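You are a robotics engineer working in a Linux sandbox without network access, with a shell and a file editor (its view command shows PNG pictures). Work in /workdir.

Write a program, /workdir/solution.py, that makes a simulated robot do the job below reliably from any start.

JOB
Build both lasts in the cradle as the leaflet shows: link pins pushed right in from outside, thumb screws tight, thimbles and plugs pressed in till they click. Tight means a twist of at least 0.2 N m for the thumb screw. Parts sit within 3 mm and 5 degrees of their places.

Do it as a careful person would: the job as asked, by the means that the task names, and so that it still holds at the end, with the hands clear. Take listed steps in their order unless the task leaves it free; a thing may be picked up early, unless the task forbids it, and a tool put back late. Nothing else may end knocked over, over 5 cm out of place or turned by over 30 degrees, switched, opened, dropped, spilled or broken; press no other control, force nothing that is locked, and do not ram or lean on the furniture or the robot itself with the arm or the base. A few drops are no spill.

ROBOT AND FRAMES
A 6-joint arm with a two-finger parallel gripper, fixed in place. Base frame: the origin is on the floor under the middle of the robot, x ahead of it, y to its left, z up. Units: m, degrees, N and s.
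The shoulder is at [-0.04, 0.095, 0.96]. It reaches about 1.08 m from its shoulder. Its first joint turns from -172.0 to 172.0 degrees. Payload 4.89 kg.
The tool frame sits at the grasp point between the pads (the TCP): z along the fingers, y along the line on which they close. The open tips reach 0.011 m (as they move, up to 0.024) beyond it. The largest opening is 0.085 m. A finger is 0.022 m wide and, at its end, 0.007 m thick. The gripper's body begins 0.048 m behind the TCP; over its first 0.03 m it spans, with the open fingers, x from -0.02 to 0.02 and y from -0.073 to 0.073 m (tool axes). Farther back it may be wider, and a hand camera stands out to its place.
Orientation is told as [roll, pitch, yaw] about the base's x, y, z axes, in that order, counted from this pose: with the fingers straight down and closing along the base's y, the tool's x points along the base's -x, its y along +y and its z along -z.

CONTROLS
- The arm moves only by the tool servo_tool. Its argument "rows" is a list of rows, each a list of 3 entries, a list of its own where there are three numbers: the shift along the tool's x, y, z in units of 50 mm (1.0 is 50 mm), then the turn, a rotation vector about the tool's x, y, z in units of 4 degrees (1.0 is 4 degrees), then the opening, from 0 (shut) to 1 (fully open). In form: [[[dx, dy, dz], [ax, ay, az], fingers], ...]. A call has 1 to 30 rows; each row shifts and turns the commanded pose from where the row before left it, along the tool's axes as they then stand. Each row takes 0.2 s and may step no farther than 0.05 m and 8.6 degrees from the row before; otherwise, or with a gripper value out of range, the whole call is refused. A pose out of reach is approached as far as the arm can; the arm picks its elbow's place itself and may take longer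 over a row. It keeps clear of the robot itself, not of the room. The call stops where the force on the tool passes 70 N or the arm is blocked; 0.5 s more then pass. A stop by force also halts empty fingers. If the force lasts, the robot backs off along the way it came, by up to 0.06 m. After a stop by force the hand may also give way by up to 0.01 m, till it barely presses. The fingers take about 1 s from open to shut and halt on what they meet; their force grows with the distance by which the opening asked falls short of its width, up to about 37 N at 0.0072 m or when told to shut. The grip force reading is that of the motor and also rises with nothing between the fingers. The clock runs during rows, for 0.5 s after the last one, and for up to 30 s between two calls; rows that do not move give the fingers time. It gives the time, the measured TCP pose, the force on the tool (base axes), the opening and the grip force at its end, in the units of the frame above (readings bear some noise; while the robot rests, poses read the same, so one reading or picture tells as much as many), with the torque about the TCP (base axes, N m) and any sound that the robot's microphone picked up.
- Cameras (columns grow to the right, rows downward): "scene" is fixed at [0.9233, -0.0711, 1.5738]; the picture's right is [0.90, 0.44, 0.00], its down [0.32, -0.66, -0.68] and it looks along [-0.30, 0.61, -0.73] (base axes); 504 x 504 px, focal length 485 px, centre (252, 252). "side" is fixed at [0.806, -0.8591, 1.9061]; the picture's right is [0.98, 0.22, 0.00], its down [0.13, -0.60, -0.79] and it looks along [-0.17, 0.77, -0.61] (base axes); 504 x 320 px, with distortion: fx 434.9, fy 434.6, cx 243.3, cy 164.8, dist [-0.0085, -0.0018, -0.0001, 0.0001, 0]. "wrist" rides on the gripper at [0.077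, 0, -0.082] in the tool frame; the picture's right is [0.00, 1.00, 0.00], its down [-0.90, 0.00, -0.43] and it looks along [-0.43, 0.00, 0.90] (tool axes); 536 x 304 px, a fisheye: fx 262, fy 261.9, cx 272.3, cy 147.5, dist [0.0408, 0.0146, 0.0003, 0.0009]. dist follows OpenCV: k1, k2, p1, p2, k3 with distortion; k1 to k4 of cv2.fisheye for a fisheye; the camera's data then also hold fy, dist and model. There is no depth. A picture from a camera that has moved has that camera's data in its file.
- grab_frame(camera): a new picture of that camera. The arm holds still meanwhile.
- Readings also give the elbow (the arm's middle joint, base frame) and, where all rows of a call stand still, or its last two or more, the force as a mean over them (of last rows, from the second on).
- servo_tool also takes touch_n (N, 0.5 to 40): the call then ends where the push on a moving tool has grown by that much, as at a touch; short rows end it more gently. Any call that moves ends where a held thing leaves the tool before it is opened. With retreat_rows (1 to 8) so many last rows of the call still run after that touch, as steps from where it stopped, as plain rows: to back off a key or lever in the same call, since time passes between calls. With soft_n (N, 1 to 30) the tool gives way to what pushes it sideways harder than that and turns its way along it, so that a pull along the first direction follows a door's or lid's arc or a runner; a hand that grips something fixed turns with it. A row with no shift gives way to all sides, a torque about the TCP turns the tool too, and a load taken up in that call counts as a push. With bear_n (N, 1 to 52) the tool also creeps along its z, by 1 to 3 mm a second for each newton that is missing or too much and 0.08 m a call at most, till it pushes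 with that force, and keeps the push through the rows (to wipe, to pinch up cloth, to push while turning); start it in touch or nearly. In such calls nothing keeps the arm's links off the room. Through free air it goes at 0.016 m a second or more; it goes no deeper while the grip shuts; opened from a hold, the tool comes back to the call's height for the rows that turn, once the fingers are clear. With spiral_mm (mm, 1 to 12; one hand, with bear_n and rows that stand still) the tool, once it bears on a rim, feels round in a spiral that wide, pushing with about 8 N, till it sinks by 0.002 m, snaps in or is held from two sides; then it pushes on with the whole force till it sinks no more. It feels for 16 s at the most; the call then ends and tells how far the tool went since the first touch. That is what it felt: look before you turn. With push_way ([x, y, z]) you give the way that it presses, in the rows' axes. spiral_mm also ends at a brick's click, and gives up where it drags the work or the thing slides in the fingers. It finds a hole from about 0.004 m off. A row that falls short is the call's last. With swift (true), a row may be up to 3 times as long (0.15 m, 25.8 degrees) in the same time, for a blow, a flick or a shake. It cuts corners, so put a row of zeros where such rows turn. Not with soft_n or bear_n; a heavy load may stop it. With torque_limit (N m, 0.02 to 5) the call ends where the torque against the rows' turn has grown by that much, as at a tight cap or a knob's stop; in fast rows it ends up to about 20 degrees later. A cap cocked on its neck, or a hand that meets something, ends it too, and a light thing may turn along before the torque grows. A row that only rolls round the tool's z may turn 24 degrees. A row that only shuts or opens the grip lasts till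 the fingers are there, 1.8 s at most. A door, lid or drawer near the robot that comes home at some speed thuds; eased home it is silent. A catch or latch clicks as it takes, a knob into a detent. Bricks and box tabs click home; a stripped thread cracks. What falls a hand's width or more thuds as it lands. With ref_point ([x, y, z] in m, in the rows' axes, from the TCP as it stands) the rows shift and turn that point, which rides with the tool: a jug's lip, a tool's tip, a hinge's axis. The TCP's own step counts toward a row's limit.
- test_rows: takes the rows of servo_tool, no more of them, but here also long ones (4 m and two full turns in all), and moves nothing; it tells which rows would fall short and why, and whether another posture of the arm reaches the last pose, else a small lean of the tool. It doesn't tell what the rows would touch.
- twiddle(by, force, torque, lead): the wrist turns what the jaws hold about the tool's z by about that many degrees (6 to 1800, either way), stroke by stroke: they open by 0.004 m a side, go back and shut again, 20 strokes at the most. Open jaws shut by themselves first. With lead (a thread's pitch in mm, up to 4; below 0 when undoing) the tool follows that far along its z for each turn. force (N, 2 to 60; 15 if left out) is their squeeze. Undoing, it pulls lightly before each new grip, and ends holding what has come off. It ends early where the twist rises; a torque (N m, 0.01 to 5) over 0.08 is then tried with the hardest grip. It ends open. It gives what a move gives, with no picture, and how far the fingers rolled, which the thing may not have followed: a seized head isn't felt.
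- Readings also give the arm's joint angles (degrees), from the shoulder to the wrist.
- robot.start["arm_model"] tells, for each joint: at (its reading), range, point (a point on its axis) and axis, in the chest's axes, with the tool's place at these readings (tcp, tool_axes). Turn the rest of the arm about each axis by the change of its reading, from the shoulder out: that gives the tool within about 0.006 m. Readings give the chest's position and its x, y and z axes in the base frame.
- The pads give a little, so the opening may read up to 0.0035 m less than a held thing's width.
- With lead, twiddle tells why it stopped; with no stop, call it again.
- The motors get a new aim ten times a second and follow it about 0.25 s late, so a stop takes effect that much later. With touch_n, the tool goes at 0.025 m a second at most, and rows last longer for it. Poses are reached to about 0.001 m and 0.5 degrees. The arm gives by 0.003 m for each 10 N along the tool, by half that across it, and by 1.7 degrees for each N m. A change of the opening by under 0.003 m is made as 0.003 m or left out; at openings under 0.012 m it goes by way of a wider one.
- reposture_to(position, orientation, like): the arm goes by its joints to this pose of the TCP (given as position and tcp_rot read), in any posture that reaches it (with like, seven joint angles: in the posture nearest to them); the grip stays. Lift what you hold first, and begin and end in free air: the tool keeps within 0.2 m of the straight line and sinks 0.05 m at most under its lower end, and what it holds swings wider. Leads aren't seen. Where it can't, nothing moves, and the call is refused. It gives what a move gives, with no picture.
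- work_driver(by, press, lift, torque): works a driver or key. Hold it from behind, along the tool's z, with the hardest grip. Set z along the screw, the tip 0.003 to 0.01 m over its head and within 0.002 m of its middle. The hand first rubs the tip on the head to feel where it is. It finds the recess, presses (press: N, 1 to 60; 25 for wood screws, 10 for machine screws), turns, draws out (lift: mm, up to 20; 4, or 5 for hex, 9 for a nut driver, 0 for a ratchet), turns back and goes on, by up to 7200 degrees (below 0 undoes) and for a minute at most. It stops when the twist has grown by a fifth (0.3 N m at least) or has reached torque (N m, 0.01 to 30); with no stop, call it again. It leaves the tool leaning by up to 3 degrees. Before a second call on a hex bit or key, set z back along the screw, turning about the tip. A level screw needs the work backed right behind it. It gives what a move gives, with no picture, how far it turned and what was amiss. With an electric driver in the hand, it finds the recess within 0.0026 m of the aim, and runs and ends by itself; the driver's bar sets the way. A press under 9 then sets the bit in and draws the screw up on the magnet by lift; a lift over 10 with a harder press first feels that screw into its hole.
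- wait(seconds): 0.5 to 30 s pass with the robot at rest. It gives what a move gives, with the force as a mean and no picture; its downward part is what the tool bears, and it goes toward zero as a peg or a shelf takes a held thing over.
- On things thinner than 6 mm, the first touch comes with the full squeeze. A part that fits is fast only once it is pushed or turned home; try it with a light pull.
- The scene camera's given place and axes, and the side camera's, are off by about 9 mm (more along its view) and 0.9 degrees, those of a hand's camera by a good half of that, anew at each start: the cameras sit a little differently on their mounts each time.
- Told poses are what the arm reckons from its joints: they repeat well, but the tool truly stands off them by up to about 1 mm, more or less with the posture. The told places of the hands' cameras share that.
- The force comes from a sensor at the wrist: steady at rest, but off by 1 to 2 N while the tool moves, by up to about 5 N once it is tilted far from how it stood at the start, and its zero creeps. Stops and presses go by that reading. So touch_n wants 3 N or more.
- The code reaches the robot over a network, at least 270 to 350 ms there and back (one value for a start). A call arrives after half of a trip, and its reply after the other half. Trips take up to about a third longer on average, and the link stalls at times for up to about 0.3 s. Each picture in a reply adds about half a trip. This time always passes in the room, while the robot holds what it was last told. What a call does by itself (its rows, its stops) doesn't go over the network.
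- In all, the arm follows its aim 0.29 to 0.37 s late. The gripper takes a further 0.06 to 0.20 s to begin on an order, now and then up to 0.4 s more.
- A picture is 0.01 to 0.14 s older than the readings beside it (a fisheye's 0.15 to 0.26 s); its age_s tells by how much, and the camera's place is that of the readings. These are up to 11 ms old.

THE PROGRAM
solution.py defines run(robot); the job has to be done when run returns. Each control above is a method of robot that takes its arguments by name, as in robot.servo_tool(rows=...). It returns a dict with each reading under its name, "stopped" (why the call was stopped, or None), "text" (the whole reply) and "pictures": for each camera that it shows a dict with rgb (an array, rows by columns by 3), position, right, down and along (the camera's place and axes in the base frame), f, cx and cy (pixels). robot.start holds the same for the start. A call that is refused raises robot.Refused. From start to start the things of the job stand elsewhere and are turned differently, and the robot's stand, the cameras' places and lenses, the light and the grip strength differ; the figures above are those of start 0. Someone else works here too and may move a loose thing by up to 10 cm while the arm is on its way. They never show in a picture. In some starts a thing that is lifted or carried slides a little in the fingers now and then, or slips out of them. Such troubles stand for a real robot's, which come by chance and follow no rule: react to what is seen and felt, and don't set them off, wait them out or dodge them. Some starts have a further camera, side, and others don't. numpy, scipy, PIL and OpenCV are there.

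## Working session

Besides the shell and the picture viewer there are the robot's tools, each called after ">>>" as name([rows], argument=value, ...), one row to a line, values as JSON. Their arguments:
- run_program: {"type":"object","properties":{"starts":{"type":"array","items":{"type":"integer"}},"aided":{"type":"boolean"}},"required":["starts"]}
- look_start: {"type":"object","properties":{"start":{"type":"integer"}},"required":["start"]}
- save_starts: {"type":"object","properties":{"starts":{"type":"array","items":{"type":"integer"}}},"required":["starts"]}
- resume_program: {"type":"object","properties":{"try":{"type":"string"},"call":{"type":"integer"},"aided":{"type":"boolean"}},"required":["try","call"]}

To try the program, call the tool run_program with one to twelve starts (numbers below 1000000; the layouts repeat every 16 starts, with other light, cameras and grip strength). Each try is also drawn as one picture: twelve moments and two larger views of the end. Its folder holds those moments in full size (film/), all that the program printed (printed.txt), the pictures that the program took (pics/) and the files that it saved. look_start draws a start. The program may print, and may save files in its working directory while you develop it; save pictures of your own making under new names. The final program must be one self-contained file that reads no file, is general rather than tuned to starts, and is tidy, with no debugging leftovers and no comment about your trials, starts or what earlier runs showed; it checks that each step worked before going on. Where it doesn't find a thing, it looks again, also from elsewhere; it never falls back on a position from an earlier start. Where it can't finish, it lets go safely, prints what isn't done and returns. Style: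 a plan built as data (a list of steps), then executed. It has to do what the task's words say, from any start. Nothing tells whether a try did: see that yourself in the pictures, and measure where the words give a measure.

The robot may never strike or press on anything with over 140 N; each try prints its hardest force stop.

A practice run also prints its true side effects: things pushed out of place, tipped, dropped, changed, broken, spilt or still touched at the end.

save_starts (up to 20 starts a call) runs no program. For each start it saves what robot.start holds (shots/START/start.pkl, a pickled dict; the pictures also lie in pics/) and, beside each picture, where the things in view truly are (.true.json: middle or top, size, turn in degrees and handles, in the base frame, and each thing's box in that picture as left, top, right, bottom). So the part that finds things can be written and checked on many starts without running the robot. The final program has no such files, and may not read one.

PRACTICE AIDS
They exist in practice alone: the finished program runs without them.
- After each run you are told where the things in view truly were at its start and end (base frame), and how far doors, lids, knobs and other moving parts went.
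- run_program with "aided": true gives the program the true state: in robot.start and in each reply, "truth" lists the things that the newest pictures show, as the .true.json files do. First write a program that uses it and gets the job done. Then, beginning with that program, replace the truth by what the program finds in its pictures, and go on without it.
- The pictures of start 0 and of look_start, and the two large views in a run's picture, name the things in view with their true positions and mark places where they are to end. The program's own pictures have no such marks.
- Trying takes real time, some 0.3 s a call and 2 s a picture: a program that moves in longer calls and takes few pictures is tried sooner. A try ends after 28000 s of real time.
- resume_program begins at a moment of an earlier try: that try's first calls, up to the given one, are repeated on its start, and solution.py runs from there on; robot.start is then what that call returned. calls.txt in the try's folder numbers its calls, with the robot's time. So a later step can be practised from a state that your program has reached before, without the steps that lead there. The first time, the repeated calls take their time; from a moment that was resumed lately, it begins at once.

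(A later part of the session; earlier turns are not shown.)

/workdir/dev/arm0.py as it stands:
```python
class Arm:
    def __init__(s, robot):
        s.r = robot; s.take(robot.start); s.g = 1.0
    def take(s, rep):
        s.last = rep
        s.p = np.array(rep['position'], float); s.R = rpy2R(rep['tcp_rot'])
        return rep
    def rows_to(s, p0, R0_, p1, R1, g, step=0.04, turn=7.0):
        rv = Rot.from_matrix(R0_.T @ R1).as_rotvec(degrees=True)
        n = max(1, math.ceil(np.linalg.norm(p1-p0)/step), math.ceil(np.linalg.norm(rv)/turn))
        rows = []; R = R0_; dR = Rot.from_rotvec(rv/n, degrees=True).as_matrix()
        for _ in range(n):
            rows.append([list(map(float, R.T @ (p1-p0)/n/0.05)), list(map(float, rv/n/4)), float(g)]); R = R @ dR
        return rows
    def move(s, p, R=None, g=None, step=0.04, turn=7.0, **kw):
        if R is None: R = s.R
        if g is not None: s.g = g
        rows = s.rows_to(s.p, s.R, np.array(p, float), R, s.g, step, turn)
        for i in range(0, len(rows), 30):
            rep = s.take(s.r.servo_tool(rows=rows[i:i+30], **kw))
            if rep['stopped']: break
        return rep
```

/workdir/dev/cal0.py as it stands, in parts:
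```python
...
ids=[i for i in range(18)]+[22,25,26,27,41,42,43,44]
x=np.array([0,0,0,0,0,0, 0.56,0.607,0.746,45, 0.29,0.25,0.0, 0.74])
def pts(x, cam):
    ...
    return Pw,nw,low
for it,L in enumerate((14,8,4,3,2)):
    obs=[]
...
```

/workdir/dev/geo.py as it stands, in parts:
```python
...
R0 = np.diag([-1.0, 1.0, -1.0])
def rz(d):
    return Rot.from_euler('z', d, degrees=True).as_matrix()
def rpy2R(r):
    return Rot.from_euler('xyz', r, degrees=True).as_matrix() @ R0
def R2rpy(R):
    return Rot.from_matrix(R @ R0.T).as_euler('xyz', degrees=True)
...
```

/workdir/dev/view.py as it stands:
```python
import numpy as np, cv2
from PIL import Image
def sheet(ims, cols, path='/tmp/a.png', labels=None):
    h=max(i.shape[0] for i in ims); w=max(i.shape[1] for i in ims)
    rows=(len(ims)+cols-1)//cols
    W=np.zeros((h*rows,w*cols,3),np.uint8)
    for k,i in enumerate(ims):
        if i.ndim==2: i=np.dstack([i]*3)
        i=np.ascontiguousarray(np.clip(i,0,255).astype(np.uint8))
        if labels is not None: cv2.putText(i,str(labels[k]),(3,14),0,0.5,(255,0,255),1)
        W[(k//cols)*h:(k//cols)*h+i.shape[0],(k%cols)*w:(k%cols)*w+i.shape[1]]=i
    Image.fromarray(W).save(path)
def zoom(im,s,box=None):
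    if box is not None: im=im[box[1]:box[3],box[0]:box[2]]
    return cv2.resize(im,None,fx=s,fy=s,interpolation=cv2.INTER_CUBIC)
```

```bash
cd /workdir; cat $(ls -d runs/*/ | tail -1)printed.txt | head -34
```

```text
go [0.4492, 0.6, 0.8993] [-0.1, 0.2, 45.1] [0.5, -0.2, -0.1] 0.0853 0.0 3.3 None
wait [0.449, 0.6003, 0.8993] [0.0, 0.0, 45.0] [0.1, -0.4, 0.0] 0.0853 0.0 4.6 None
wait [0.449, 0.6003, 0.8993] [0.0, 0.0, 45.0] [0.2, -0.5, 0.4] 0.0853 0.0 7.4 None
zero [0.449, 0.6003, 0.8993] [0.0, 0.0, 45.0] [0.3, -0.4, 0.1] 0.0853 0.1 8.6 None
zero [0.449, 0.6003, 0.8993] [0.0, 0.0, 45.0] [0.1, -0.5, 0.0] 0.0853 0.0 9.8 None
zero [0.449, 0.6003, 0.8993] [0.0, 0.0, 45.0] [0.1, -0.3, 0.2] 0.0853 0.0 11.0 None
x0.2 [0.449, 0.6003, 0.8993] [0.0, 0.0, 45.0] [0.1, -0.5, 0.0] 0.0853 0.1 12.2 None
x0.2 [0.449, 0.6003, 0.8993] [0.0, 0.0, 45.0] [0.2, -0.6, 0.2] 0.0853 0.1 13.4 None
x0.2 [0.449, 0.6003, 0.8993] [0.0, 0.0, 45.0] [0.4, -0.6, 0.1] 0.0853 0.1 14.6 None
x0.2 [0.4489, 0.5991, 0.8994] [0.0, 0.0, 45.0] [0.4, -0.2, 0.2] 0.0853 0.1 15.9 None
x-0.2 [0.4489, 0.5992, 0.8993] [0.0, 0.0, 45.0] [0.0, -0.4, 0.3] 0.0853 0.0 17.1 None
x-0.2 [0.4489, 0.5992, 0.8993] [0.0, 0.0, 45.0] [0.0, -0.3, -0.1] 0.0853 0.1 18.3 None
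x-0.2 [0.4491, 0.6006, 0.8993] [0.0, 0.0, 45.0] [-0.1, -0.1, -0.1] 0.0853 0.0 19.5 None
x-0.2 [0.4491, 0.6006, 0.8993] [0.0, 0.0, 45.0] [0.1, -0.1, -0.1] 0.0853 0.0 20.7 None
y1 [0.4491, 0.6006, 0.8993] [0.0, 0.0, 45.0] [0.0, -0.3, -0.1] 0.0853 0.0 21.9 None
y1 [0.4484, 0.6015, 0.8992] [0.0, 0.0, 45.0] [0.4, -0.5, 0.1] 0.0853 0.1 23.1 None
y1 [0.4473, 0.6019, 0.8992] [0.0, 0.0, 45.0] [0.2, -0.6, 0.2] 0.0853 0.1 24.4 None
z1 [0.4475, 0.602, 0.8984] [0.0, 0.0, 45.0] [0.0, -0.2, 0.4] 0.0853 0.0 25.6 None
z1 [0.4475, 0.6017, 0.8972] [0.0, 0.0, 45.0] [0.4, 0.2, 0.3] 0.0853 0.2 26.8 None
z1 [0.4475, 0.6019, 0.8963] [0.0, 0.0, 45.0] [0.0, -0.5, 0.9] 0.0853 0.1 28.0 None
rot.2 [0.4475, 0.6019, 0.8963] [0.0, 0.0, 45.0] [0.0, -0.1, 0.5] 0.0853 0.0 29.2 None
rot.2 [0.4475, 0.6019, 0.8963] [0.0, 0.0, 44.5] [-0.1, -0.1, 0.7] 0.0853 0.0 30.4 None
rot.2 [0.4475, 0.6019, 0.8963] [0.0, 0.0, 44.5] [-0.1, -0.1, 0.8] 0.0853 0.1 31.6 None
to[0.45, 0.6, 0.85] [0.4498, 0.5999, 0.8507] [0.0, 0.0, 45.0] [0.1, 0.1, 0.6] 0.0853 0.0 33.1 None
to[0.45, 0.6, 0.85] [0.4498, 0.5998, 0.849] [0.0, 0.0, 45.0] [0.1, 0.0, 0.7] 0.0853 0.2 34.3 None
to[0.45, 0.6, 0.85] [0.4501, 0.6009, 0.8504] [0.0, 0.0, 45.0] [-0.3, 0.0, 0.1] 0.0853 0.1 35.5 None
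to[0.45, 0.6, 0.85] [0.4497, 0.5997, 0.8501] [0.0, 0.0, 45.0] [-0.3, 0.1, -0.1] 0.0853 0.1 36.6 None
to[0.5, 0.55, 0.88] [0.5008, 0.5494, 0.8801] [0.1, -0.1, 45.0] [0.2, 0.0, -0.1] 0.0853 0.1 38.0 None
to[0.5, 0.55, 0.88] [0.5001, 0.5505, 0.8803] [0.0, 0.0, 45.0] [0.0, 0.1, 0.2] 0.0853 0.0 39.3 None
to[0.5, 0.55, 0.88] [0.4998, 0.5498, 0.8802] [0.0, 0.0, 45.0] [-0.3, -0.1, 0.3] 0.0853 0.0 40.5 None
to[0.5, 0.55, 0.88] [0.4998, 0.5497, 0.8792] [0.0, 0.0, 45.0] [0.1, -0.2, 0.4] 0.0853 0.0 41.6 None
to[0.3, 0.6, 0.9] [0.3002, 0.6006, 0.9004] [-0.1, -0.1, 45.0] [0.2, -0.1, 0.2] 0.0853 0.1 43.8 None
to[0.3, 0.6, 0.9] [0.3002, 0.6007, 0.9004] [0.0, 0.0, 45.0] [0.3, 0.0, 0.1] 0.0853 0.0 45.1 None
to[0.3, 0.6, 0.9] [0.2998, 0.5996, 0.8993] [0.0, 0.0, 45.0] [0.0, 0.0, 0.0] 0.0853 0.0 46.3 None
```

```bash
cd /workdir/dev; cat > ex4.py <<'EOF'
def run(robot):
    import pickle
    a = Arm(robot)
    cp, cR = a.p.copy(), a.R.copy()
    log = []
    def go(p, R, tag, extra=1, step=0.04):
        nonlocal cp, cR
        rows = a.rows_to(cp, cR, np.array(p), R, 1, step)+[[[0,0,0],[0,0,0],1]]*extra
        rep = a.take(robot.servo_tool(rows=rows)); cp, cR = np.array(p), R
        log.append((tag, cp.copy(), R2rpy(cR), a.p.copy(), np.array(rep['tcp_rot']), rep['joint angles']))
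    R = rz(45)@R0; P0 = np.array([0.45,0.6,0.9])
    go(P0, R, 'go')
    rng = np.random.default_rng(0)
    for ax in range(3):
        for k in range(14): go(cp+np.eye(3)[ax]*0.0003*(1 if k<8 else -1), R, f'ax{ax}')
    for s in (0.001,0.003,0.01,0.04):
        for k in range(16): go(P0+rng.uniform(-s,s,3), R, f'r{s}')
    for k in range(16): go(P0+rng.uniform(-.003,.003,3), rpy2R(rng.uniform(-2,2,3)+[0,0,45]), 'rot')
    pickle.dump(log, open('log.pkl','wb'))
EOF
cat geo.py arm0.py ex4.py > ../solution.py
```

```text
(no output)
```

>>> run_program(starts=[6])

```text
start 6: the program ran to its end; ended at 179 s after 123 calls; force stops 0; side effects: none; picture: runs/006_start6/film.png
truly, at the start (base frame, m): left forepart middle [0.219, 0.702, 0.768], turned 36.0 degrees; heel part middle [0.139, 0.576, 0.787], turned 135.0 degrees; cone block middle [0.374, 0.846, 0.763], turned 52.0 degrees; link plate middle [0.088, 0.714, 0.772], turned 49.0 degrees; link pin middle [0.01, 0.771, 0.774], turned -41.0 degrees; link pin middle [0.045, 0.741, 0.774], turned -41.0 degrees; right forepart middle [0.601, 0.484, 0.768], turned 45.0 degrees; heel part middle [0.474, 0.325, 0.787], turned 42.0 degrees; cone block middle [0.668, 0.391, 0.763], turned 37.0 degrees; link plate middle [0.579, 0.182, 0.772], turned 37.0 degrees; link pin middle [0.515, 0.255, 0.774], turned -53.0 degrees; link pin middle [0.543, 0.218, 0.774], turned -53.0 degrees; thumb screw middle [0.065, 0.832, 0.774], turned -41.0 degrees; steel thimble middle [0.101, 0.801, 0.764], turned -41.0 degrees; size plug middle [0.135, 0.772, 0.763], turned -41.0 degrees; thumb screw middle [0.582, 0.302, 0.774], turned -53.0 degrees
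truly, at the end (base frame, m): left forepart middle [0.219, 0.702, 0.768], turned 36.0 degrees; heel part middle [0.139, 0.576, 0.787], turned 135.0 degrees; cone block middle [0.374, 0.846, 0.763], turned 52.0 degrees; link plate middle [0.088, 0.714, 0.772], turned 49.0 degrees; link pin middle [0.01, 0.771, 0.774], turned -41.0 degrees; link pin middle [0.045, 0.741, 0.774], turned -41.0 degrees; right forepart middle [0.601, 0.484, 0.768], turned 45.0 degrees; heel part middle [0.474, 0.325, 0.787], turned 42.0 degrees; cone block middle [0.668, 0.391, 0.763], turned 37.0 degrees; link plate middle [0.579, 0.182, 0.772], turned 37.0 degrees; link pin middle [0.515, 0.255, 0.774], turned -53.0 degrees; link pin middle [0.543, 0.218, 0.774], turned -53.0 degrees; thumb screw middle [0.065, 0.832, 0.774], turned -41.0 degrees; steel thimble middle [0.101, 0.801, 0.764], turned -41.0 degrees; size plug middle [0.135, 0.772, 0.763], turned -41.0 degrees; thumb screw middle [0.582, 0.302, 0.774], turned -53.0 degrees
```

```bash
cd /workdir; python3 -c "
import pickle,glob,numpy as np
np.set_printoptions(precision=1,suppress=True,floatmode='fixed',sign=' ')
L=pickle.load(open(sorted(glob.glob('runs/*/log.pkl'))[-1],'rb'))
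for a,b in zip(L,L[1:]):
    print(b[0],'cmd',(b[1]-a[1])*1e3,'mv',(b[3]-a[3])*1e3,'err',(b[3]-b[1])*1e3, *( ['drot',b[2]-a[2],'rerr',b[4]-b[2]] if b[0] in('rot','r0.04') else []))
"
```

```text
ax0 cmd [ 0.3  0.0  0.0] mv [ 1.2 -0.2  0.2] err [-0.2  0.2 -0.8]
ax0 cmd [ 0.3  0.0  0.0] mv [ 0.0  0.0  0.0] err [-0.5  0.2 -0.8]
ax0 cmd [ 0.3  0.0  0.0] mv [ 0.0  0.0  0.0] err [-0.8  0.2 -0.8]
ax0 cmd [ 0.3  0.0  0.0] mv [ 0.0  0.0  0.0] err [-1.1  0.2 -0.8]
ax0 cmd [ 0.3  0.0  0.0] mv [ 0.8 -0.5 -0.3] err [-0.6 -0.3 -1.1]
ax0 cmd [ 0.3  0.0  0.0] mv [ 0.0  0.0  0.1] err [-0.9 -0.3 -1.0]
ax0 cmd [ 0.3  0.0  0.0] mv [ 0.0  0.0  0.0] err [-1.2 -0.3 -1.0]
ax0 cmd [ 0.3  0.0  0.0] mv [ 1.4 -0.1  0.1] err [-0.1 -0.4 -0.9]
ax0 cmd [-0.3  0.0  0.0] mv [-0.1  0.1  0.1] err [ 0.1 -0.3 -0.8]
ax0 cmd [-0.3  0.0  0.0] mv [-1.3  0.2  0.0] err [-0.9 -0.1 -0.8]
ax0 cmd [-0.3  0.0  0.0] mv [ 0.0  0.0  0.0] err [-0.6 -0.1 -0.8]
ax0 cmd [-0.3  0.0  0.0] mv [ 0.0  0.0  0.0] err [-0.3 -0.1 -0.8]
ax0 cmd [-0.3  0.0  0.0] mv [-0.8  0.3  0.0] err [-0.8  0.2 -0.8]
ax0 cmd [-0.3  0.0  0.0] mv [ 0.0  0.0  0.0] err [-0.5  0.2 -0.8]
ax1 cmd [ 0.0  0.3  0.0] mv [ 0.0  0.0  0.0] err [-0.5 -0.1 -0.8]
ax1 cmd [ 0.0  0.3  0.0] mv [ 0.0  0.0  0.0] err [-0.5 -0.4 -0.8]
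ax1 cmd [ 0.0  0.3  0.0] mv [ 0.4  0.6 -0.2] err [-0.1 -0.1 -1.0]
ax1 cmd [ 0.0  0.3  0.0] mv [ 0.0  0.0  0.1] err [-0.1 -0.4 -0.9]
ax1 cmd [ 0.0  0.3  0.0] mv [ 0.0  0.0  0.0] err [-0.1 -0.7 -0.9]
ax1 cmd [ 0.0  0.3  0.0] mv [ 0.1  1.2  0.0] err [-0.0  0.2 -0.9]
ax1 cmd [ 0.0  0.3  0.0] mv [ 0.1  0.0  0.1] err [ 0.1 -0.1 -0.8]
ax1 cmd [ 0.0  0.3  0.0] mv [-0.1  0.0  0.0] err [-0.0 -0.4 -0.8]
ax1 cmd [ 0.0 -0.3  0.0] mv [ 0.0  0.0  0.0] err [-0.0 -0.1 -0.8]
ax1 cmd [ 0.0 -0.3  0.0] mv [ 0.1  0.0  0.0] err [ 0.1  0.2 -0.8]
ax1 cmd [ 0.0 -0.3  0.0] mv [-0.1  0.0  0.0] err [-0.0  0.5 -0.8]
ax1 cmd [ 0.0 -0.3  0.0] mv [-0.3 -1.0  0.2] err [-0.3 -0.2 -0.6]
ax1 cmd [ 0.0 -0.3  0.0] mv [ 0.0  0.0 -0.1] err [-0.3  0.1 -0.7]
ax1 cmd [ 0.0 -0.3  0.0] mv [ 0.0  0.0  0.0] err [-0.3  0.4 -0.7]
ax2 cmd [ 0.0  0.0  0.3] mv [ 0.0  0.0  0.1] err [-0.3  0.4 -0.9]
ax2 cmd [ 0.0  0.0  0.3] mv [ 0.2  0.1  0.9] err [-0.1  0.5 -0.3]
ax2 cmd [ 0.0  0.0  0.3] mv [ 0.0  0.0 -0.1] err [-0.1  0.5 -0.7]
ax2 cmd [ 0.0  0.0  0.3] mv [ 0.0  0.0  0.0] err [-0.1  0.5 -1.0]
ax2 cmd [ 0.0  0.0  0.3] mv [-0.1 -0.2  1.0] err [-0.2  0.3 -0.3]
ax2 cmd [ 0.0  0.0  0.3] mv [ 0.0  0.0 -0.1] err [-0.2  0.3 -0.7]
ax2 cmd [ 0.0  0.0  0.3] mv [ 0.0  0.0  0.0] err [-0.2  0.3 -1.0]
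ax2 cmd [ 0.0  0.0  0.3] mv [ 0.1  0.2  1.1] err [-0.1  0.5 -0.2]
ax2 cmd [ 0.0  0.0 -0.3] mv [ 0.0  0.0 -0.1] err [-0.1  0.5  0.0]
ax2 cmd [ 0.0  0.0 -0.3] mv [-0.1 -0.2 -1.1] err [-0.2  0.3 -0.8]
ax2 cmd [ 0.0  0.0 -0.3] mv [ 0.0  0.0  0.0] err [-0.2  0.3 -0.5]
ax2 cmd [ 0.0  0.0 -0.3] mv [ 0.0  0.0  0.0] err [-0.2  0.3 -0.2]
ax2 cmd [ 0.0  0.0 -0.3] mv [-0.1 -0.1 -0.9] err [-0.3  0.2 -0.8]
ax2 cmd [ 0.0  0.0 -0.3] mv [ 0.0  0.0  0.0] err [-0.3  0.2 -0.5]
r0.001 cmd [-0.3 -1.1 -1.5] mv [-0.6 -1.4 -1.7] err [-0.6 -0.1 -0.7]
r0.001 cmd [-1.2  1.1  1.7] mv [-1.5  1.6  1.9] err [-0.8  0.4 -0.5]
r0.001 cmd [ 1.2 -0.2 -0.7] mv [ 1.7 -0.4 -0.9] err [-0.3  0.1 -0.7]
r0.001 cmd [ 0.7  0.2 -1.1] mv [ 0.1 -0.2 -0.8] err [-0.9 -0.2 -0.4]
r0.001 cmd [-0.2 -1.6  1.5] mv [ 0.6 -1.3  1.0] err [-0.1  0.0 -0.9]
r0.001 cmd [-1.4  1.7 -0.4] mv [-1.9  1.6 -0.2] err [-0.7 -0.0 -0.7]
r0.001 cmd [ 0.2 -0.9 -1.0] mv [ 0.7 -1.2 -0.6] err [-0.2 -0.3 -0.3]
r0.001 cmd [-0.4  0.5  1.2] mv [-0.1  0.1  0.8] err [ 0.1 -0.7 -0.7]
r0.001 cmd [ 1.0 -0.6  0.7] mv [-0.1  0.0  0.8] err [-1.0 -0.2 -0.6]
r0.001 cmd [ 0.7  0.6 -0.7] mv [ 1.5  0.7 -1.0] err [-0.3 -0.1 -0.9]
r0.001 cmd [-0.6 -0.6 -1.0] mv [-0.3 -0.4 -1.0] err [ 0.0  0.1 -0.9]
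r0.001 cmd [ 0.1  0.3  0.4] mv [-0.1  0.0  0.0] err [-0.1 -0.2 -1.2]
r0.001 cmd [-0.5  0.7  1.2] mv [-0.7  0.8  2.2] err [-0.4 -0.1 -0.3]
r0.001 cmd [-0.3 -0.6 -1.2] mv [-0.3 -0.9 -0.9] err [-0.4 -0.3  0.1]
r0.001 cmd [ 0.5 -0.5  0.1] mv [ 0.0  0.0 -0.1] err [-0.9  0.1 -0.2]
r0.001 cmd [ 0.6 -0.2  0.5] mv [ 1.1 -0.3 -0.1] err [-0.4  0.0 -0.7]
r0.003 cmd [-3.3  2.5  1.5] mv [-3.5  2.1  1.9] err [-0.6 -0.4 -0.3]
r0.003 cmd [ 0.9  0.3 -4.4] mv [ 1.5  0.9 -4.2] err [-0.0  0.2 -0.2]
r0.003 cmd [ 0.6 -4.4  2.4] mv [ 0.8 -4.6  2.1] err [ 0.2 -0.0 -0.4]
r0.003 cmd [ 2.8  0.5 -2.4] mv [ 2.3  0.3 -2.1] err [-0.3 -0.2 -0.1]
r0.003 cmd [-2.4 -0.2  0.2] mv [-2.3 -0.8  0.0] err [-0.2 -0.8 -0.3]
r0.003 cmd [ 1.1  0.6  3.5] mv [ 1.3  1.3  3.3] err [ 0.0 -0.1 -0.5]
r0.003 cmd [-2.3  3.9 -1.8] mv [-2.4  3.7 -2.3] err [-0.1 -0.3 -1.0]
r0.003 cmd [-0.6 -1.9  3.4] mv [-0.3 -1.7  4.1] err [ 0.2 -0.1 -0.3]
r0.003 cmd [ 2.0  2.0 -2.6] mv [ 1.5  1.4 -2.3] err [-0.3 -0.6  0.0]
r0.003 cmd [-0.1 -2.0  3.0] mv [ 0.7 -1.7  3.0] err [ 0.4 -0.3  0.0]
r0.003 cmd [ 3.1 -1.0 -1.4] mv [ 2.9 -0.7 -2.3] err [ 0.2 -0.1 -0.8]
r0.003 cmd [-2.7  0.4  0.2] mv [-3.2  0.8  1.1] err [-0.3  0.3  0.1]
r0.003 cmd [-0.5  1.2 -0.4] mv [-0.4  0.9 -1.1] err [-0.2 -0.0 -0.6]
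r0.003 cmd [ 3.1 -3.7  0.1] mv [ 3.2 -3.8  0.4] err [-0.1 -0.1 -0.3]
r0.003 cmd [-0.0  5.1 -4.3] mv [ 0.4  5.1 -4.1] err [ 0.3 -0.1 -0.1]
r0.003 cmd [-0.4  0.1  5.7] mv [-0.6  0.2  5.4] err [ 0.1  0.0 -0.3]
r0.01 cmd [-9.2  6.6  5.1] mv [-9.8  6.4  5.2] err [-0.5 -0.2 -0.2]
r0.01 cmd [ 13.5  -9.9 -13.2] mv [ 13.6 -10.4 -13.5] err [-0.3 -0.7 -0.5]
r0.01 cmd [-0.4  8.9  0.7] mv [-0.1  9.5  0.9] err [-0.0 -0.1 -0.3]
r0.01 cmd [-5.3 -9.6 13.3] mv [ -5.1 -10.2  13.3] err [ 0.1 -0.7 -0.3]
r0.01 cmd [-10.0   5.8  -6.3] mv [-10.4   6.1  -6.0] err [-0.3 -0.3  0.0]
r0.01 cmd [ -0.2  -0.3 -12.0] mv [  0.1   0.0 -12.5] err [ 0.0 -0.1 -0.5]
r0.01 cmd [14.6 -4.1 18.3] mv [13.9 -4.0 18.8] err [-0.7  0.0  0.0]
r0.01 cmd [-13.8   6.6 -17.2] mv [-13.5   6.1 -17.2] err [-0.3 -0.4  0.1]
r0.01 cmd [ 5.6 -8.2 18.0] mv [ 5.6 -8.1 17.9] err [-0.3 -0.3 -0.0]
r0.01 cmd [  4.4  -3.4 -14.5] mv [  4.3  -3.0 -14.4] err [-0.3  0.1  0.1]
r0.01 cmd [ 6.5 -0.7 -2.3] mv [ 7.1 -1.0 -2.8] err [ 0.2 -0.2 -0.4]
r0.01 cmd [-12.0   7.2   8.6] mv [-12.8   7.3   9.0] err [-0.6 -0.1  0.0]
r0.01 cmd [10.4 -0.5 -5.3] mv [10.7 -0.8 -5.3] err [-0.3 -0.4  0.0]
r0.01 cmd [-7.9  5.2  6.8] mv [-8.0  5.1  6.7] err [-0.4 -0.5 -0.0]
r0.01 cmd [10.9 -9.0 -1.5] mv [10.5 -8.2 -1.3] err [-0.8  0.3  0.1]
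r0.01 cmd [-7.3  9.6 -8.1] mv [-7.0  9.2 -8.1] err [-0.5 -0.1  0.2]
r0.04 cmd [ -9.4  25.8 -29.5] mv [ -8.9  25.8 -29.8] err [-0.0 -0.1 -0.1] drot [ 0.0  0.0  0.0] rerr [ 0.0  0.0 -0.0]
r0.04 cmd [ 33.3 -39.6  62.9] mv [ 33.1 -39.5  63.0] err [-0.2 -0.0 -0.1] drot [ 0.0  0.0  0.0] rerr [ 0.0  0.0 -0.0]
r0.04 cmd [-65.0  -4.0 -60.1] mv [-65.0  -4.6 -59.0] err [-0.2 -0.6  1.0] drot [ 0.0  0.0  0.0] rerr [ 0.0  0.0 -0.0]
r0.04 cmd [51.4 -7.3 49.9] mv [51.0 -7.3 49.4] err [-0.6 -0.6  0.5] drot [ 0.0  0.0  0.0] rerr [ 0.0  0.0 -0.0]
r0.04 cmd [ 23.3 -11.8  13.0] mv [ 23.7 -11.9  12.8] err [-0.2 -0.7  0.3] drot [ 0.0  0.0  0.0] rerr [ 0.0  0.0 -0.0]
r0.04 cmd [-70.7  20.3 -34.8] mv [-71.0  20.6 -34.4] err [-0.5 -0.5  0.7] drot [ 0.0  0.0  0.0] rerr [ 0.0  0.0 -0.0]
r0.04 cmd [ 34.4  47.7  27.7] mv [ 34.4  47.7  27.3] err [-0.4 -0.4  0.3] drot [ 0.0  0.0  0.0] rerr [ 0.0  0.1 -0.0]
r0.04 cmd [-14.4 -56.5   7.0] mv [-14.3 -56.3   7.0] err [-0.3 -0.2  0.4] drot [ 0.0  0.0  0.0] rerr [ 0.0  0.0 -0.0]
r0.04 cmd [ 45.8  19.3 -41.5] mv [ 46.1  18.6 -42.2] err [-0.0 -0.9 -0.3] drot [ 0.0  0.0  0.0] rerr [ 0.0  0.1 -0.0]
r0.04 cmd [  9.1 -15.6 -12.9] mv [  8.5 -15.3 -12.4] err [-0.6 -0.6  0.2] drot [ 0.0  0.0  0.0] rerr [ 0.0  0.0 -0.0]
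r0.04 cmd [-9.2 39.7 38.8] mv [-9.2 40.1 38.5] err [-0.6 -0.2 -0.1] drot [ 0.0  0.0  0.0] rerr [ 0.0  0.1 -0.0]
r0.04 cmd [ 6.3  9.1  6.4] mv [ 6.0  9.2  6.4] err [-0.9 -0.1 -0.2] drot [ 0.0  0.0  0.0] rerr [ 0.0  0.0 -0.0]
r0.04 cmd [ -7.8 -54.3 -48.6] mv [ -7.3 -54.9 -48.4] err [-0.4 -0.7  0.0] drot [ 0.0  0.0  0.0] rerr [ 0.0  0.0 -0.0]
r0.04 cmd [-15.3  37.4   2.1] mv [-15.4  37.8   2.2] err [-0.5 -0.3  0.1] drot [ 0.0  0.0  0.0] rerr [ 0.0  0.0 -0.0]
r0.04 cmd [-22.0  15.7  31.5] mv [-22.0  15.6  31.7] err [-0.5 -0.3  0.3] drot [ 0.0  0.0  0.0] rerr [ 0.0  0.0 -0.0]
r0.04 cmd [ 14.6 -57.3  -2.8] mv [ 15.2 -57.5  -2.9] err [ 0.0 -0.5  0.2] drot [ 0.0  0.0  0.0] rerr [ 0.0  0.0 -0.0]
rot cmd [-6.1 22.0  0.8] mv [-7.0 22.0  0.9] err [-0.8 -0.5  0.3] drot [ 0.3 -2.0  1.1] rerr [ 0.0  0.4  0.0]
rot cmd [ 2.7  3.0 -4.0] mv [ 2.4  2.7 -4.1] err [-1.2 -0.8  0.2] drot [-1.5  2.7 -2.3] rerr [-0.2 -0.1 -0.1]
rot cmd [-2.4  0.1  3.9] mv [-1.8  0.5  3.8] err [-0.6 -0.4  0.1] drot [-0.5 -0.7  2.2] rerr [-0.1  0.3 -0.2]
rot cmd [-2.4 -1.3 -5.4] mv [-2.4 -1.8 -5.5] err [-0.6 -0.9  0.0] drot [ 2.6 -1.6 -1.4] rerr [-0.2 -0.2  0.1]
rot cmd [ 4.2  0.5  5.1] mv [ 3.9  1.2  4.6] err [-0.8 -0.2 -0.5] drot [ 0.2  3.3 -1.1] rerr [-0.2 -0.1  0.1]
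rot cmd [-4.8 -2.4 -0.3] mv [-4.0 -2.2  0.2] err [-0.0 -0.0 -0.0] drot [-0.5 -1.7  0.1] rerr [ 0.1  0.2 -0.1]
rot cmd [ 3.6  1.5 -0.9] mv [ 3.4  1.1 -1.2] err [-0.2 -0.4 -0.3] drot [-0.7  0.0  2.5] rerr [ 0.3 -0.0  0.0]
rot cmd [-3.5  1.6 -3.1] mv [-3.9  1.3 -2.8] err [-0.7 -0.7  0.0] drot [ 1.4 -0.1  0.8] rerr [-0.0 -0.1  0.0]
rot cmd [ 0.5  2.3  3.6] mv [ 0.8  2.8  4.3] err [-0.4 -0.2  0.7] drot [-1.3  1.3 -1.5] rerr [-0.0  0.1  0.1]
rot cmd [ 2.8 -0.3 -4.4] mv [ 2.8 -0.6 -4.5] err [-0.4 -0.5  0.6] drot [ 1.4 -1.7 -1.1] rerr [-0.0  0.2  0.2]
rot cmd [ 2.0 -0.8  2.5] mv [ 1.8 -1.1  2.4] err [-0.7 -0.8  0.5] drot [-1.6  2.0 -1.0] rerr [-0.2  0.1  0.2]
rot cmd [-1.7  0.0  1.9] mv [-1.8  0.8  1.7] err [-0.8 -0.0  0.3] drot [-0.4 -0.3  0.6] rerr [-0.2  0.1  0.1]
rot cmd [-2.1 -2.2 -1.5] mv [-2.1 -2.5 -1.5] err [-0.8 -0.3  0.4] drot [-0.8 -1.6 -0.9] rerr [-0.2 -0.1 -0.1]
rot cmd [ 2.3  2.6 -2.4] mv [ 2.6  2.6 -2.8] err [-0.5 -0.3 -0.0] drot [ 2.4  1.7  3.9] rerr [ 0.2  0.1  0.1]
rot cmd [ 0.6 -2.6  5.0] mv [ 0.4 -2.6  5.5] err [-0.7 -0.3  0.4] drot [ 1.1 -1.3 -0.9] rerr [-0.3 -0.0 -0.1]
rot cmd [ 0.4  0.3 -0.7] mv [ 0.9 -0.1 -1.0] err [-0.2 -0.8  0.1] drot [-1.1 -0.8  0.1] rerr [ 0.2 -0.1 -0.2]
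```

```bash
cd /workdir; python3 -c "
import pickle,glob,numpy as np
np.set_printoptions(precision=2,suppress=True,linewidth=200)
L=pickle.load(open(sorted(glob.glob('runs/*/log.pkl'))[-1],'rb'))
M=np.array([l[3] for l in L])[43:107]*1e3; C=np.array([l[1] for l in L])[43:107]*1e3
for ax in range(3):
    ps=np.linspace(0.5,1.6,1101); a=[abs(np.exp(2j*np.pi*M[:,ax]/p).mean()) for p in ps]; i=np.argmax(a); print(ax,ps[i],a[i], (M-C)[:,ax].std())
    e=(M-C)[:,ax]-(M-C)[:,ax].mean(); a=[abs((e*np.exp(2j*np.pi*C[:,ax]/p)).mean()) for p in ps]; i=np.argmax(a); print('  ',ps[i],a[i])
print(np.array([l[4] for l in L])[-16:].T)
"
cat > dev/arm1.py <<'EOF'
STILL = [[0,0,0],[0,0,0]]
class Arm:
    def __init__(s, robot):
        s.r = robot; s.take(robot.start); s.sync(); s.g = min(1.0, robot.start['opening']/0.085)
    def take(s, rep):
        s.last = rep
        s.p = np.array(rep['position'], float); s.R = rpy2R(rep['tcp_rot']); s.F = np.array(rep['force'])
        return rep
    def sync(s): s.cp, s.cR = s.p.copy(), s.R.copy()
    def rows_to(s, p0, R0_, p1, R1, g, step=0.04, turn=8.0):
        rv = Rot.from_matrix(R0_.T @ R1).as_rotvec(degrees=True)
        if np.hypot(rv[0], rv[1]) < 1e-6 and np.linalg.norm(p1-p0) < 1e-6: turn = max(turn, 20)
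        n = max(1, math.ceil(np.linalg.norm(p1-p0)/step), math.ceil(np.linalg.norm(rv)/turn))
        rows = []; R = R0_; dR = Rot.from_rotvec(rv/n, degrees=True).as_matrix()
        for _ in range(n):
            rows.append([list(map(float, R.T @ (p1-p0)/n/0.05)), list(map(float, rv/n/4)), float(g)]); R = R @ dR
        return rows
    def path(s, poses, g=None, step=0.04, turn=8.0, settle=1, **kw):
        if g is not None: s.g = g
        rows = []; p0, Ra = s.cp, s.cR
        for p, R in poses:
            p = np.array(p, float); R = Ra if R is None else R
            rows += s.rows_to(p0, Ra, p, R, s.g, step, turn); p0, Ra = p, R
        rows += [STILL+[s.g]]*settle
        for i in range(0, len(rows), 30):
            rep = s.take(s.r.servo_tool(rows=rows[i:i+30], **kw))
            if rep['stopped']: break
        s.cp, s.cR = p0, Ra
        if rep['stopped'] or kw or np.linalg.norm(s.p-s.cp) > 0.003: s.sync()
        return rep
    def move(s, p, R=None, **kw): return s.path([(p, R)], **kw)
    def grip(s, g):
        s.g = g; return s.take(s.r.servo_tool(rows=[STILL+[g]]))
EOF
cat > dev/ex5.py <<'EOF'
def run(robot):
    import pickle
    a = Arm(robot)
    CAM = np.array([0.077,0,-0.082]); AL = np.array([-0.4278,0,0.9038])
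    pics = []
    def look(tag, tgt, dist, yaw, pitch=0.0, roll=0.0):
        R = rz(yaw) @ rpy2R([roll, pitch, 0])
        c = np.array(tgt) - R @ AL*dist
        p = c - R @ CAM
        z = max(a.p[2], p[2], 0.9)
        rep = a.path([([a.cp[0], a.cp[1], z], None), ([p[0], p[1], z], R), (p, R)], settle=3)
        f = robot.grab_frame(camera='wrist'); d = f['pictures']['wrist']
        d['tag'] = tag; d['tcp'] = rep['position']; d['tcp_rot'] = rep['tcp_rot']; d['q'] = rep['joint angles']; d['truth'] = f.get('truth')
        print(tag, np.round(p-a.p,4), rep['stopped'], rep['time_s'])
        pics.append(d)
    C = [0.402,0.523,0.746]
    for yaw, pitch, dist in ((-45,0,.27),(0,0,.22),(45,0,.27),(45,-25,.3),(45,20,.22),(90,0,.22),(135,0,.27),(170,0,.25)):
        look('cradle', C, dist, yaw, pitch)
    a.move(a.cp, rz(60)@R0)
    for tag, tgt, y0, dist in (('cone',[0.668,0.391,0.765],37,0.15),('heel',[0.474,0.325,0.80],42,0.19),('RF',[0.601,0.484,0.775],45,0.17),('LF',[0.219,0.702,0.775],36,0.17)):
        for dy, pitch in ((-150,0),(-130,-20),(-90,10),(-90,-25),(-45,-20),(-45,10),(0,15),(0,-30),(45,10),(45,-20),(90,10),(90,-25),(130,-20),(150,0)):
            look(tag, tgt, dist + (0.04 if pitch < 0 else 0), y0+dy, pitch)
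        a.path([([a.p[0],a.p[1],0.95], None), ([a.p[0],a.p[1],0.95], rz(40)@R0)])
    pickle.dump(pics, open('survey.pkl','wb'))
EOF
cd dev; cat geo.py arm1.py ex5.py > ../solution.py
```

```text
0 0.515 0.3918962210563273 0.3165910293081697
   1.0150000000000001 0.09679726290825284
1 1.0710000000000002 0.27529864491770073 0.28657216126355023
   0.54 0.0781838032223695
2 0.575 0.4156334619185883 0.4143845283889037
   1.393 0.11276299461118436
[[ 0.3 -1.4 -1.8  0.7  0.9  0.6  0.1  1.2 -0.1  1.3 -0.5 -0.9 -1.7  1.   1.6  1. ]
 [-1.6  0.6  0.3 -1.8  1.6  0.2  0.  -0.1  1.4 -0.3  1.6  1.3 -0.5  1.4  0.  -0.9]
 [46.1 43.7 45.8 44.7 43.6 43.6 46.2 47.  45.5 44.5 43.5 44.  42.9 47.  45.9 45.9]]
```

>>> run_program(starts=[6], aided=true)

```text
start 6: the program ran to its end; ended at 274 s after 133 calls; force stops 0; side effects: none; picture: runs/007_start6/film.png
truly, at the start (base frame, m): left forepart middle [0.219, 0.702, 0.768], turned 36.0 degrees; heel part middle [0.139, 0.576, 0.787], turned 135.0 degrees; cone block middle [0.374, 0.846, 0.763], turned 52.0 degrees; link plate middle [0.088, 0.714, 0.772], turned 49.0 degrees; link pin middle [0.01, 0.771, 0.774], turned -41.0 degrees; link pin middle [0.045, 0.741, 0.774], turned -41.0 degrees; right forepart middle [0.601, 0.484, 0.768], turned 45.0 degrees; heel part middle [0.474, 0.325, 0.787], turned 42.0 degrees; cone block middle [0.668, 0.391, 0.763], turned 37.0 degrees; link plate middle [0.579, 0.182, 0.772], turned 37.0 degrees; link pin middle [0.515, 0.255, 0.774], turned -53.0 degrees; link pin middle [0.543, 0.218, 0.774], turned -53.0 degrees; thumb screw middle [0.065, 0.832, 0.774], turned -41.0 degrees; steel thimble middle [0.101, 0.801, 0.764], turned -41.0 degrees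; size plug middle [0.135, 0.772, 0.763], turned -41.0 degrees; thumb screw middle [0.582, 0.302, 0.774], turned -53.0 degrees
truly, at the end (base frame, m): left forepart middle [0.219, 0.702, 0.768], turned 36.0 degrees; heel part middle [0.139, 0.576, 0.787], turned 135.0 degrees; cone block middle [0.374, 0.846, 0.763], turned 52.0 degrees; link plate middle [0.088, 0.714, 0.772], turned 49.0 degrees; link pin middle [0.01, 0.771, 0.774], turned -41.0 degrees; link pin middle [0.045, 0.741, 0.774], turned -41.0 degrees; right forepart middle [0.601, 0.484, 0.768], turned 45.0 degrees; heel part middle [0.474, 0.325, 0.787], turned 42.0 degrees; cone block middle [0.668, 0.391, 0.763], turned 37.0 degrees; link plate middle [0.579, 0.182, 0.772], turned 37.0 degrees; link pin middle [0.515, 0.255, 0.774], turned -53.0 degrees; link pin middle [0.543, 0.218, 0.774], turned -53.0 degrees; thumb screw middle [0.065, 0.832, 0.774], turned -41.0 degrees; steel thimble middle [0.101, 0.801, 0.764], turned -41.0 degrees; size plug middle [0.135, 0.772, 0.763], turned -41.0 degrees; thumb screw middle [0.582, 0.302, 0.774], turned -53.0 degrees
1  0.0002] None 12.4
cradle [-0.     -0.0002 -0.0005] None 15.7
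cradle [-0.     -0.0006  0.    ] None 19.4
cradle [ 0.0001 -0.0004  0.0006] None 23.3
cradle [ 0.0004 -0.0008  0.0001] None 27.2
cradle [ 0.0007 -0.0006  0.0004] None 30.7
cone [ 0.0005 -0.0008 -0.0001] None 40.4
cone [ 0.0006 -0.0005 -0.0003] None 44.3
cone [ 0.0004 -0.0009  0.0002] None 48.8
cone [ 0.001  -0.0003  0.0002] None 53.0
cone [ 0.0008 -0.0005  0.0006] None 57.1
cone [ 0.0008 -0.0008 -0.0001] None 61.0
cone [ 0.001  -0.0006  0.0002] None 65.5
cone [ 0.0011 -0.0004  0.0002] None 69.8
cone [ 0.001  -0.0003  0.0001] None 74.5
cone [ 0.0009 -0.0007  0.0001] None 78.4
cone [ 0.0009 -0.0003  0.0003] None 82.9
cone [ 0.0007 -0.0005  0.0008] None 87.1
cone [ 0.0012 -0.0005  0.    ] None 91.2
cone [ 0.0007 -0.0007  0.0001] None 95.1
heel [ 0.0004 -0.0006 -0.0002] None 105.2
heel [ 0.0008 -0.0012 -0.0003] None 108.5
heel [ 0.0008 -0.001  -0.0006] None 112.4
heel [ 0.0005 -0.0005 -0.0002] None 115.9
heel [ 0.0003 -0.001  -0.0005] None 119.7
heel [ 0.0005 -0.0011 -0.0006] None 122.9
heel [ 0.0008 -0.0008 -0.0005] None 126.7
heel [ 0.0007 -0.0006  0.0001] None 130.3
heel [ 0.0004 -0.0012 -0.0002] None 134.5
heel [ 0.0006 -0.0011  0.0001] None 137.8
heel [ 0.0009 -0.0012  0.0002] None 141.7
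heel [-0.0002 -0.0012 -0.0001] None 145.2
heel [ 0.0003 -0.0009  0.0001] None 148.9
heel [ 0.0003 -0.0013  0.0004] None 152.2
RF [-0.0002 -0.0009  0.0004] None 162.2
RF [ 0.0004 -0.001   0.0004] None 165.7
RF [ 0.0002 -0.0012  0.0006] None 169.8
RF [-0.     -0.001   0.0002] None 173.5
RF [ 0.0005 -0.0003  0.0004] None 177.2
RF [ 0.0003 -0.0005  0.0008] None 180.7
RF [ 0.0006 -0.0011  0.0003] None 184.8
RF [ 0.0005 -0.0007  0.0005] None 188.8
RF [ 0.0005 -0.0011  0.0009] None 193.1
RF [ 0.0002 -0.0007  0.0005] None 196.7
RF [ 0.0008 -0.0012  0.0003] None 200.9
RF [ 0.0004 -0.0011  0.0012] None 204.5
RF [ 0.0007 -0.0012  0.0008] None 208.3
RF [ 0.0005 -0.0013  0.0005] None 211.8
LF [-0.0103  0.0036 -0.1046] None 220.9
LF [0.     0.0007 0.0002] None 224.4
LF [-0.0002  0.0007  0.    ] None 228.5
LF [-0.0004  0.001   0.0005] None 232.2
LF [-0.0003  0.0004 -0.0004] None 236.0
LF [0.0003 0.0007 0.0005] None 239.5
LF [-0.0002  0.0004  0.0003] None 243.6
LF [ 0.0001  0.0004 -0.0002] None 247.6
LF [0.0003 0.0003 0.0003] None 251.9
LF [ 0.0001  0.0001 -0.0001] None 255.3
LF [ 0.     -0.0002  0.    ] None 259.4
LF [0.0006 0.0001 0.0008] None 263.1
LF [0.0001 0.0003 0.0011] None 266.8
LF [0.0003 0.0002 0.0007] None 270.3
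```

```bash
cd /workdir/dev; cp ../runs/007_start6/survey.pkl survey6.pkl; sed -e 's/survey0/survey6/; s/^ids=.*/ids=list(range(8))/; s/0.56,0.607,0.746,45/0.402,0.523,0.746,45/; s/he0/he6/; s/(14,8,4,3,2)/(25,14,8,4,3,2)/' cal0.py > cal6.py; python3 cal6.py; python3 -c "
import pickle
from view import *
P=pickle.load(open('survey6.pkl','rb'))
ids=[8,9,11,12,15,17,19,20]
sheet([zoom(P[i]['rgb'],2,(160,40,390,240)) for i in ids],4,'/tmp/a.png',ids)
"
```

```text
[ 1.43  0.73 10.01] [ 0.28  0.46 -1.58] [ 0.3926  0.5696  0.749  46.3647  0.2954  0.252  -3.6751  0.7386] 0.3870468995853371 425
[-0.13 -1.   11.95] [-0.28  0.46 -0.44] [ 0.3948  0.5691  0.7459 45.1393  0.2864  0.2468  0.6691  0.7403] 0.0883056843862482 718
[-0.1  -0.88 11.69] [-0.25  0.45 -0.43] [ 0.3948  0.5692  0.7459 45.1349  0.287   0.2473  0.5643  0.7403] 0.09237392571109682 747
[-0.06 -0.84 11.72] [-0.24  0.44 -0.43] [ 0.3948  0.5692  0.7459 45.1351  0.287   0.2473  0.5306  0.7403] 0.08547678164567485 733
[-0.05 -0.84 11.72] [-0.24  0.44 -0.43] [ 0.3948  0.5692  0.7459 45.1321  0.287   0.2473  0.5323  0.7403] 0.08457549884175075 733
[-0.07 -0.85 11.74] [-0.24  0.44 -0.43] [ 0.3948  0.5692  0.7459 45.1379  0.287   0.2474  0.5186  0.7403] 0.08534386919289183 735
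0 81 [0.06 0.   0.02] | 1 91 [ 0.08  0.   -0.02] | 2 107 [ 0.11  0.   -0.03] | 3 112 [ 0.07 -0.    0.06] | 4 80 [ 0.08  0.   -0.05] | 5 85 [0.12 0.   0.04] | 6 85 [ 0.08  0.   -0.04] | 7 94 [0.09 0.   0.07] | 
```

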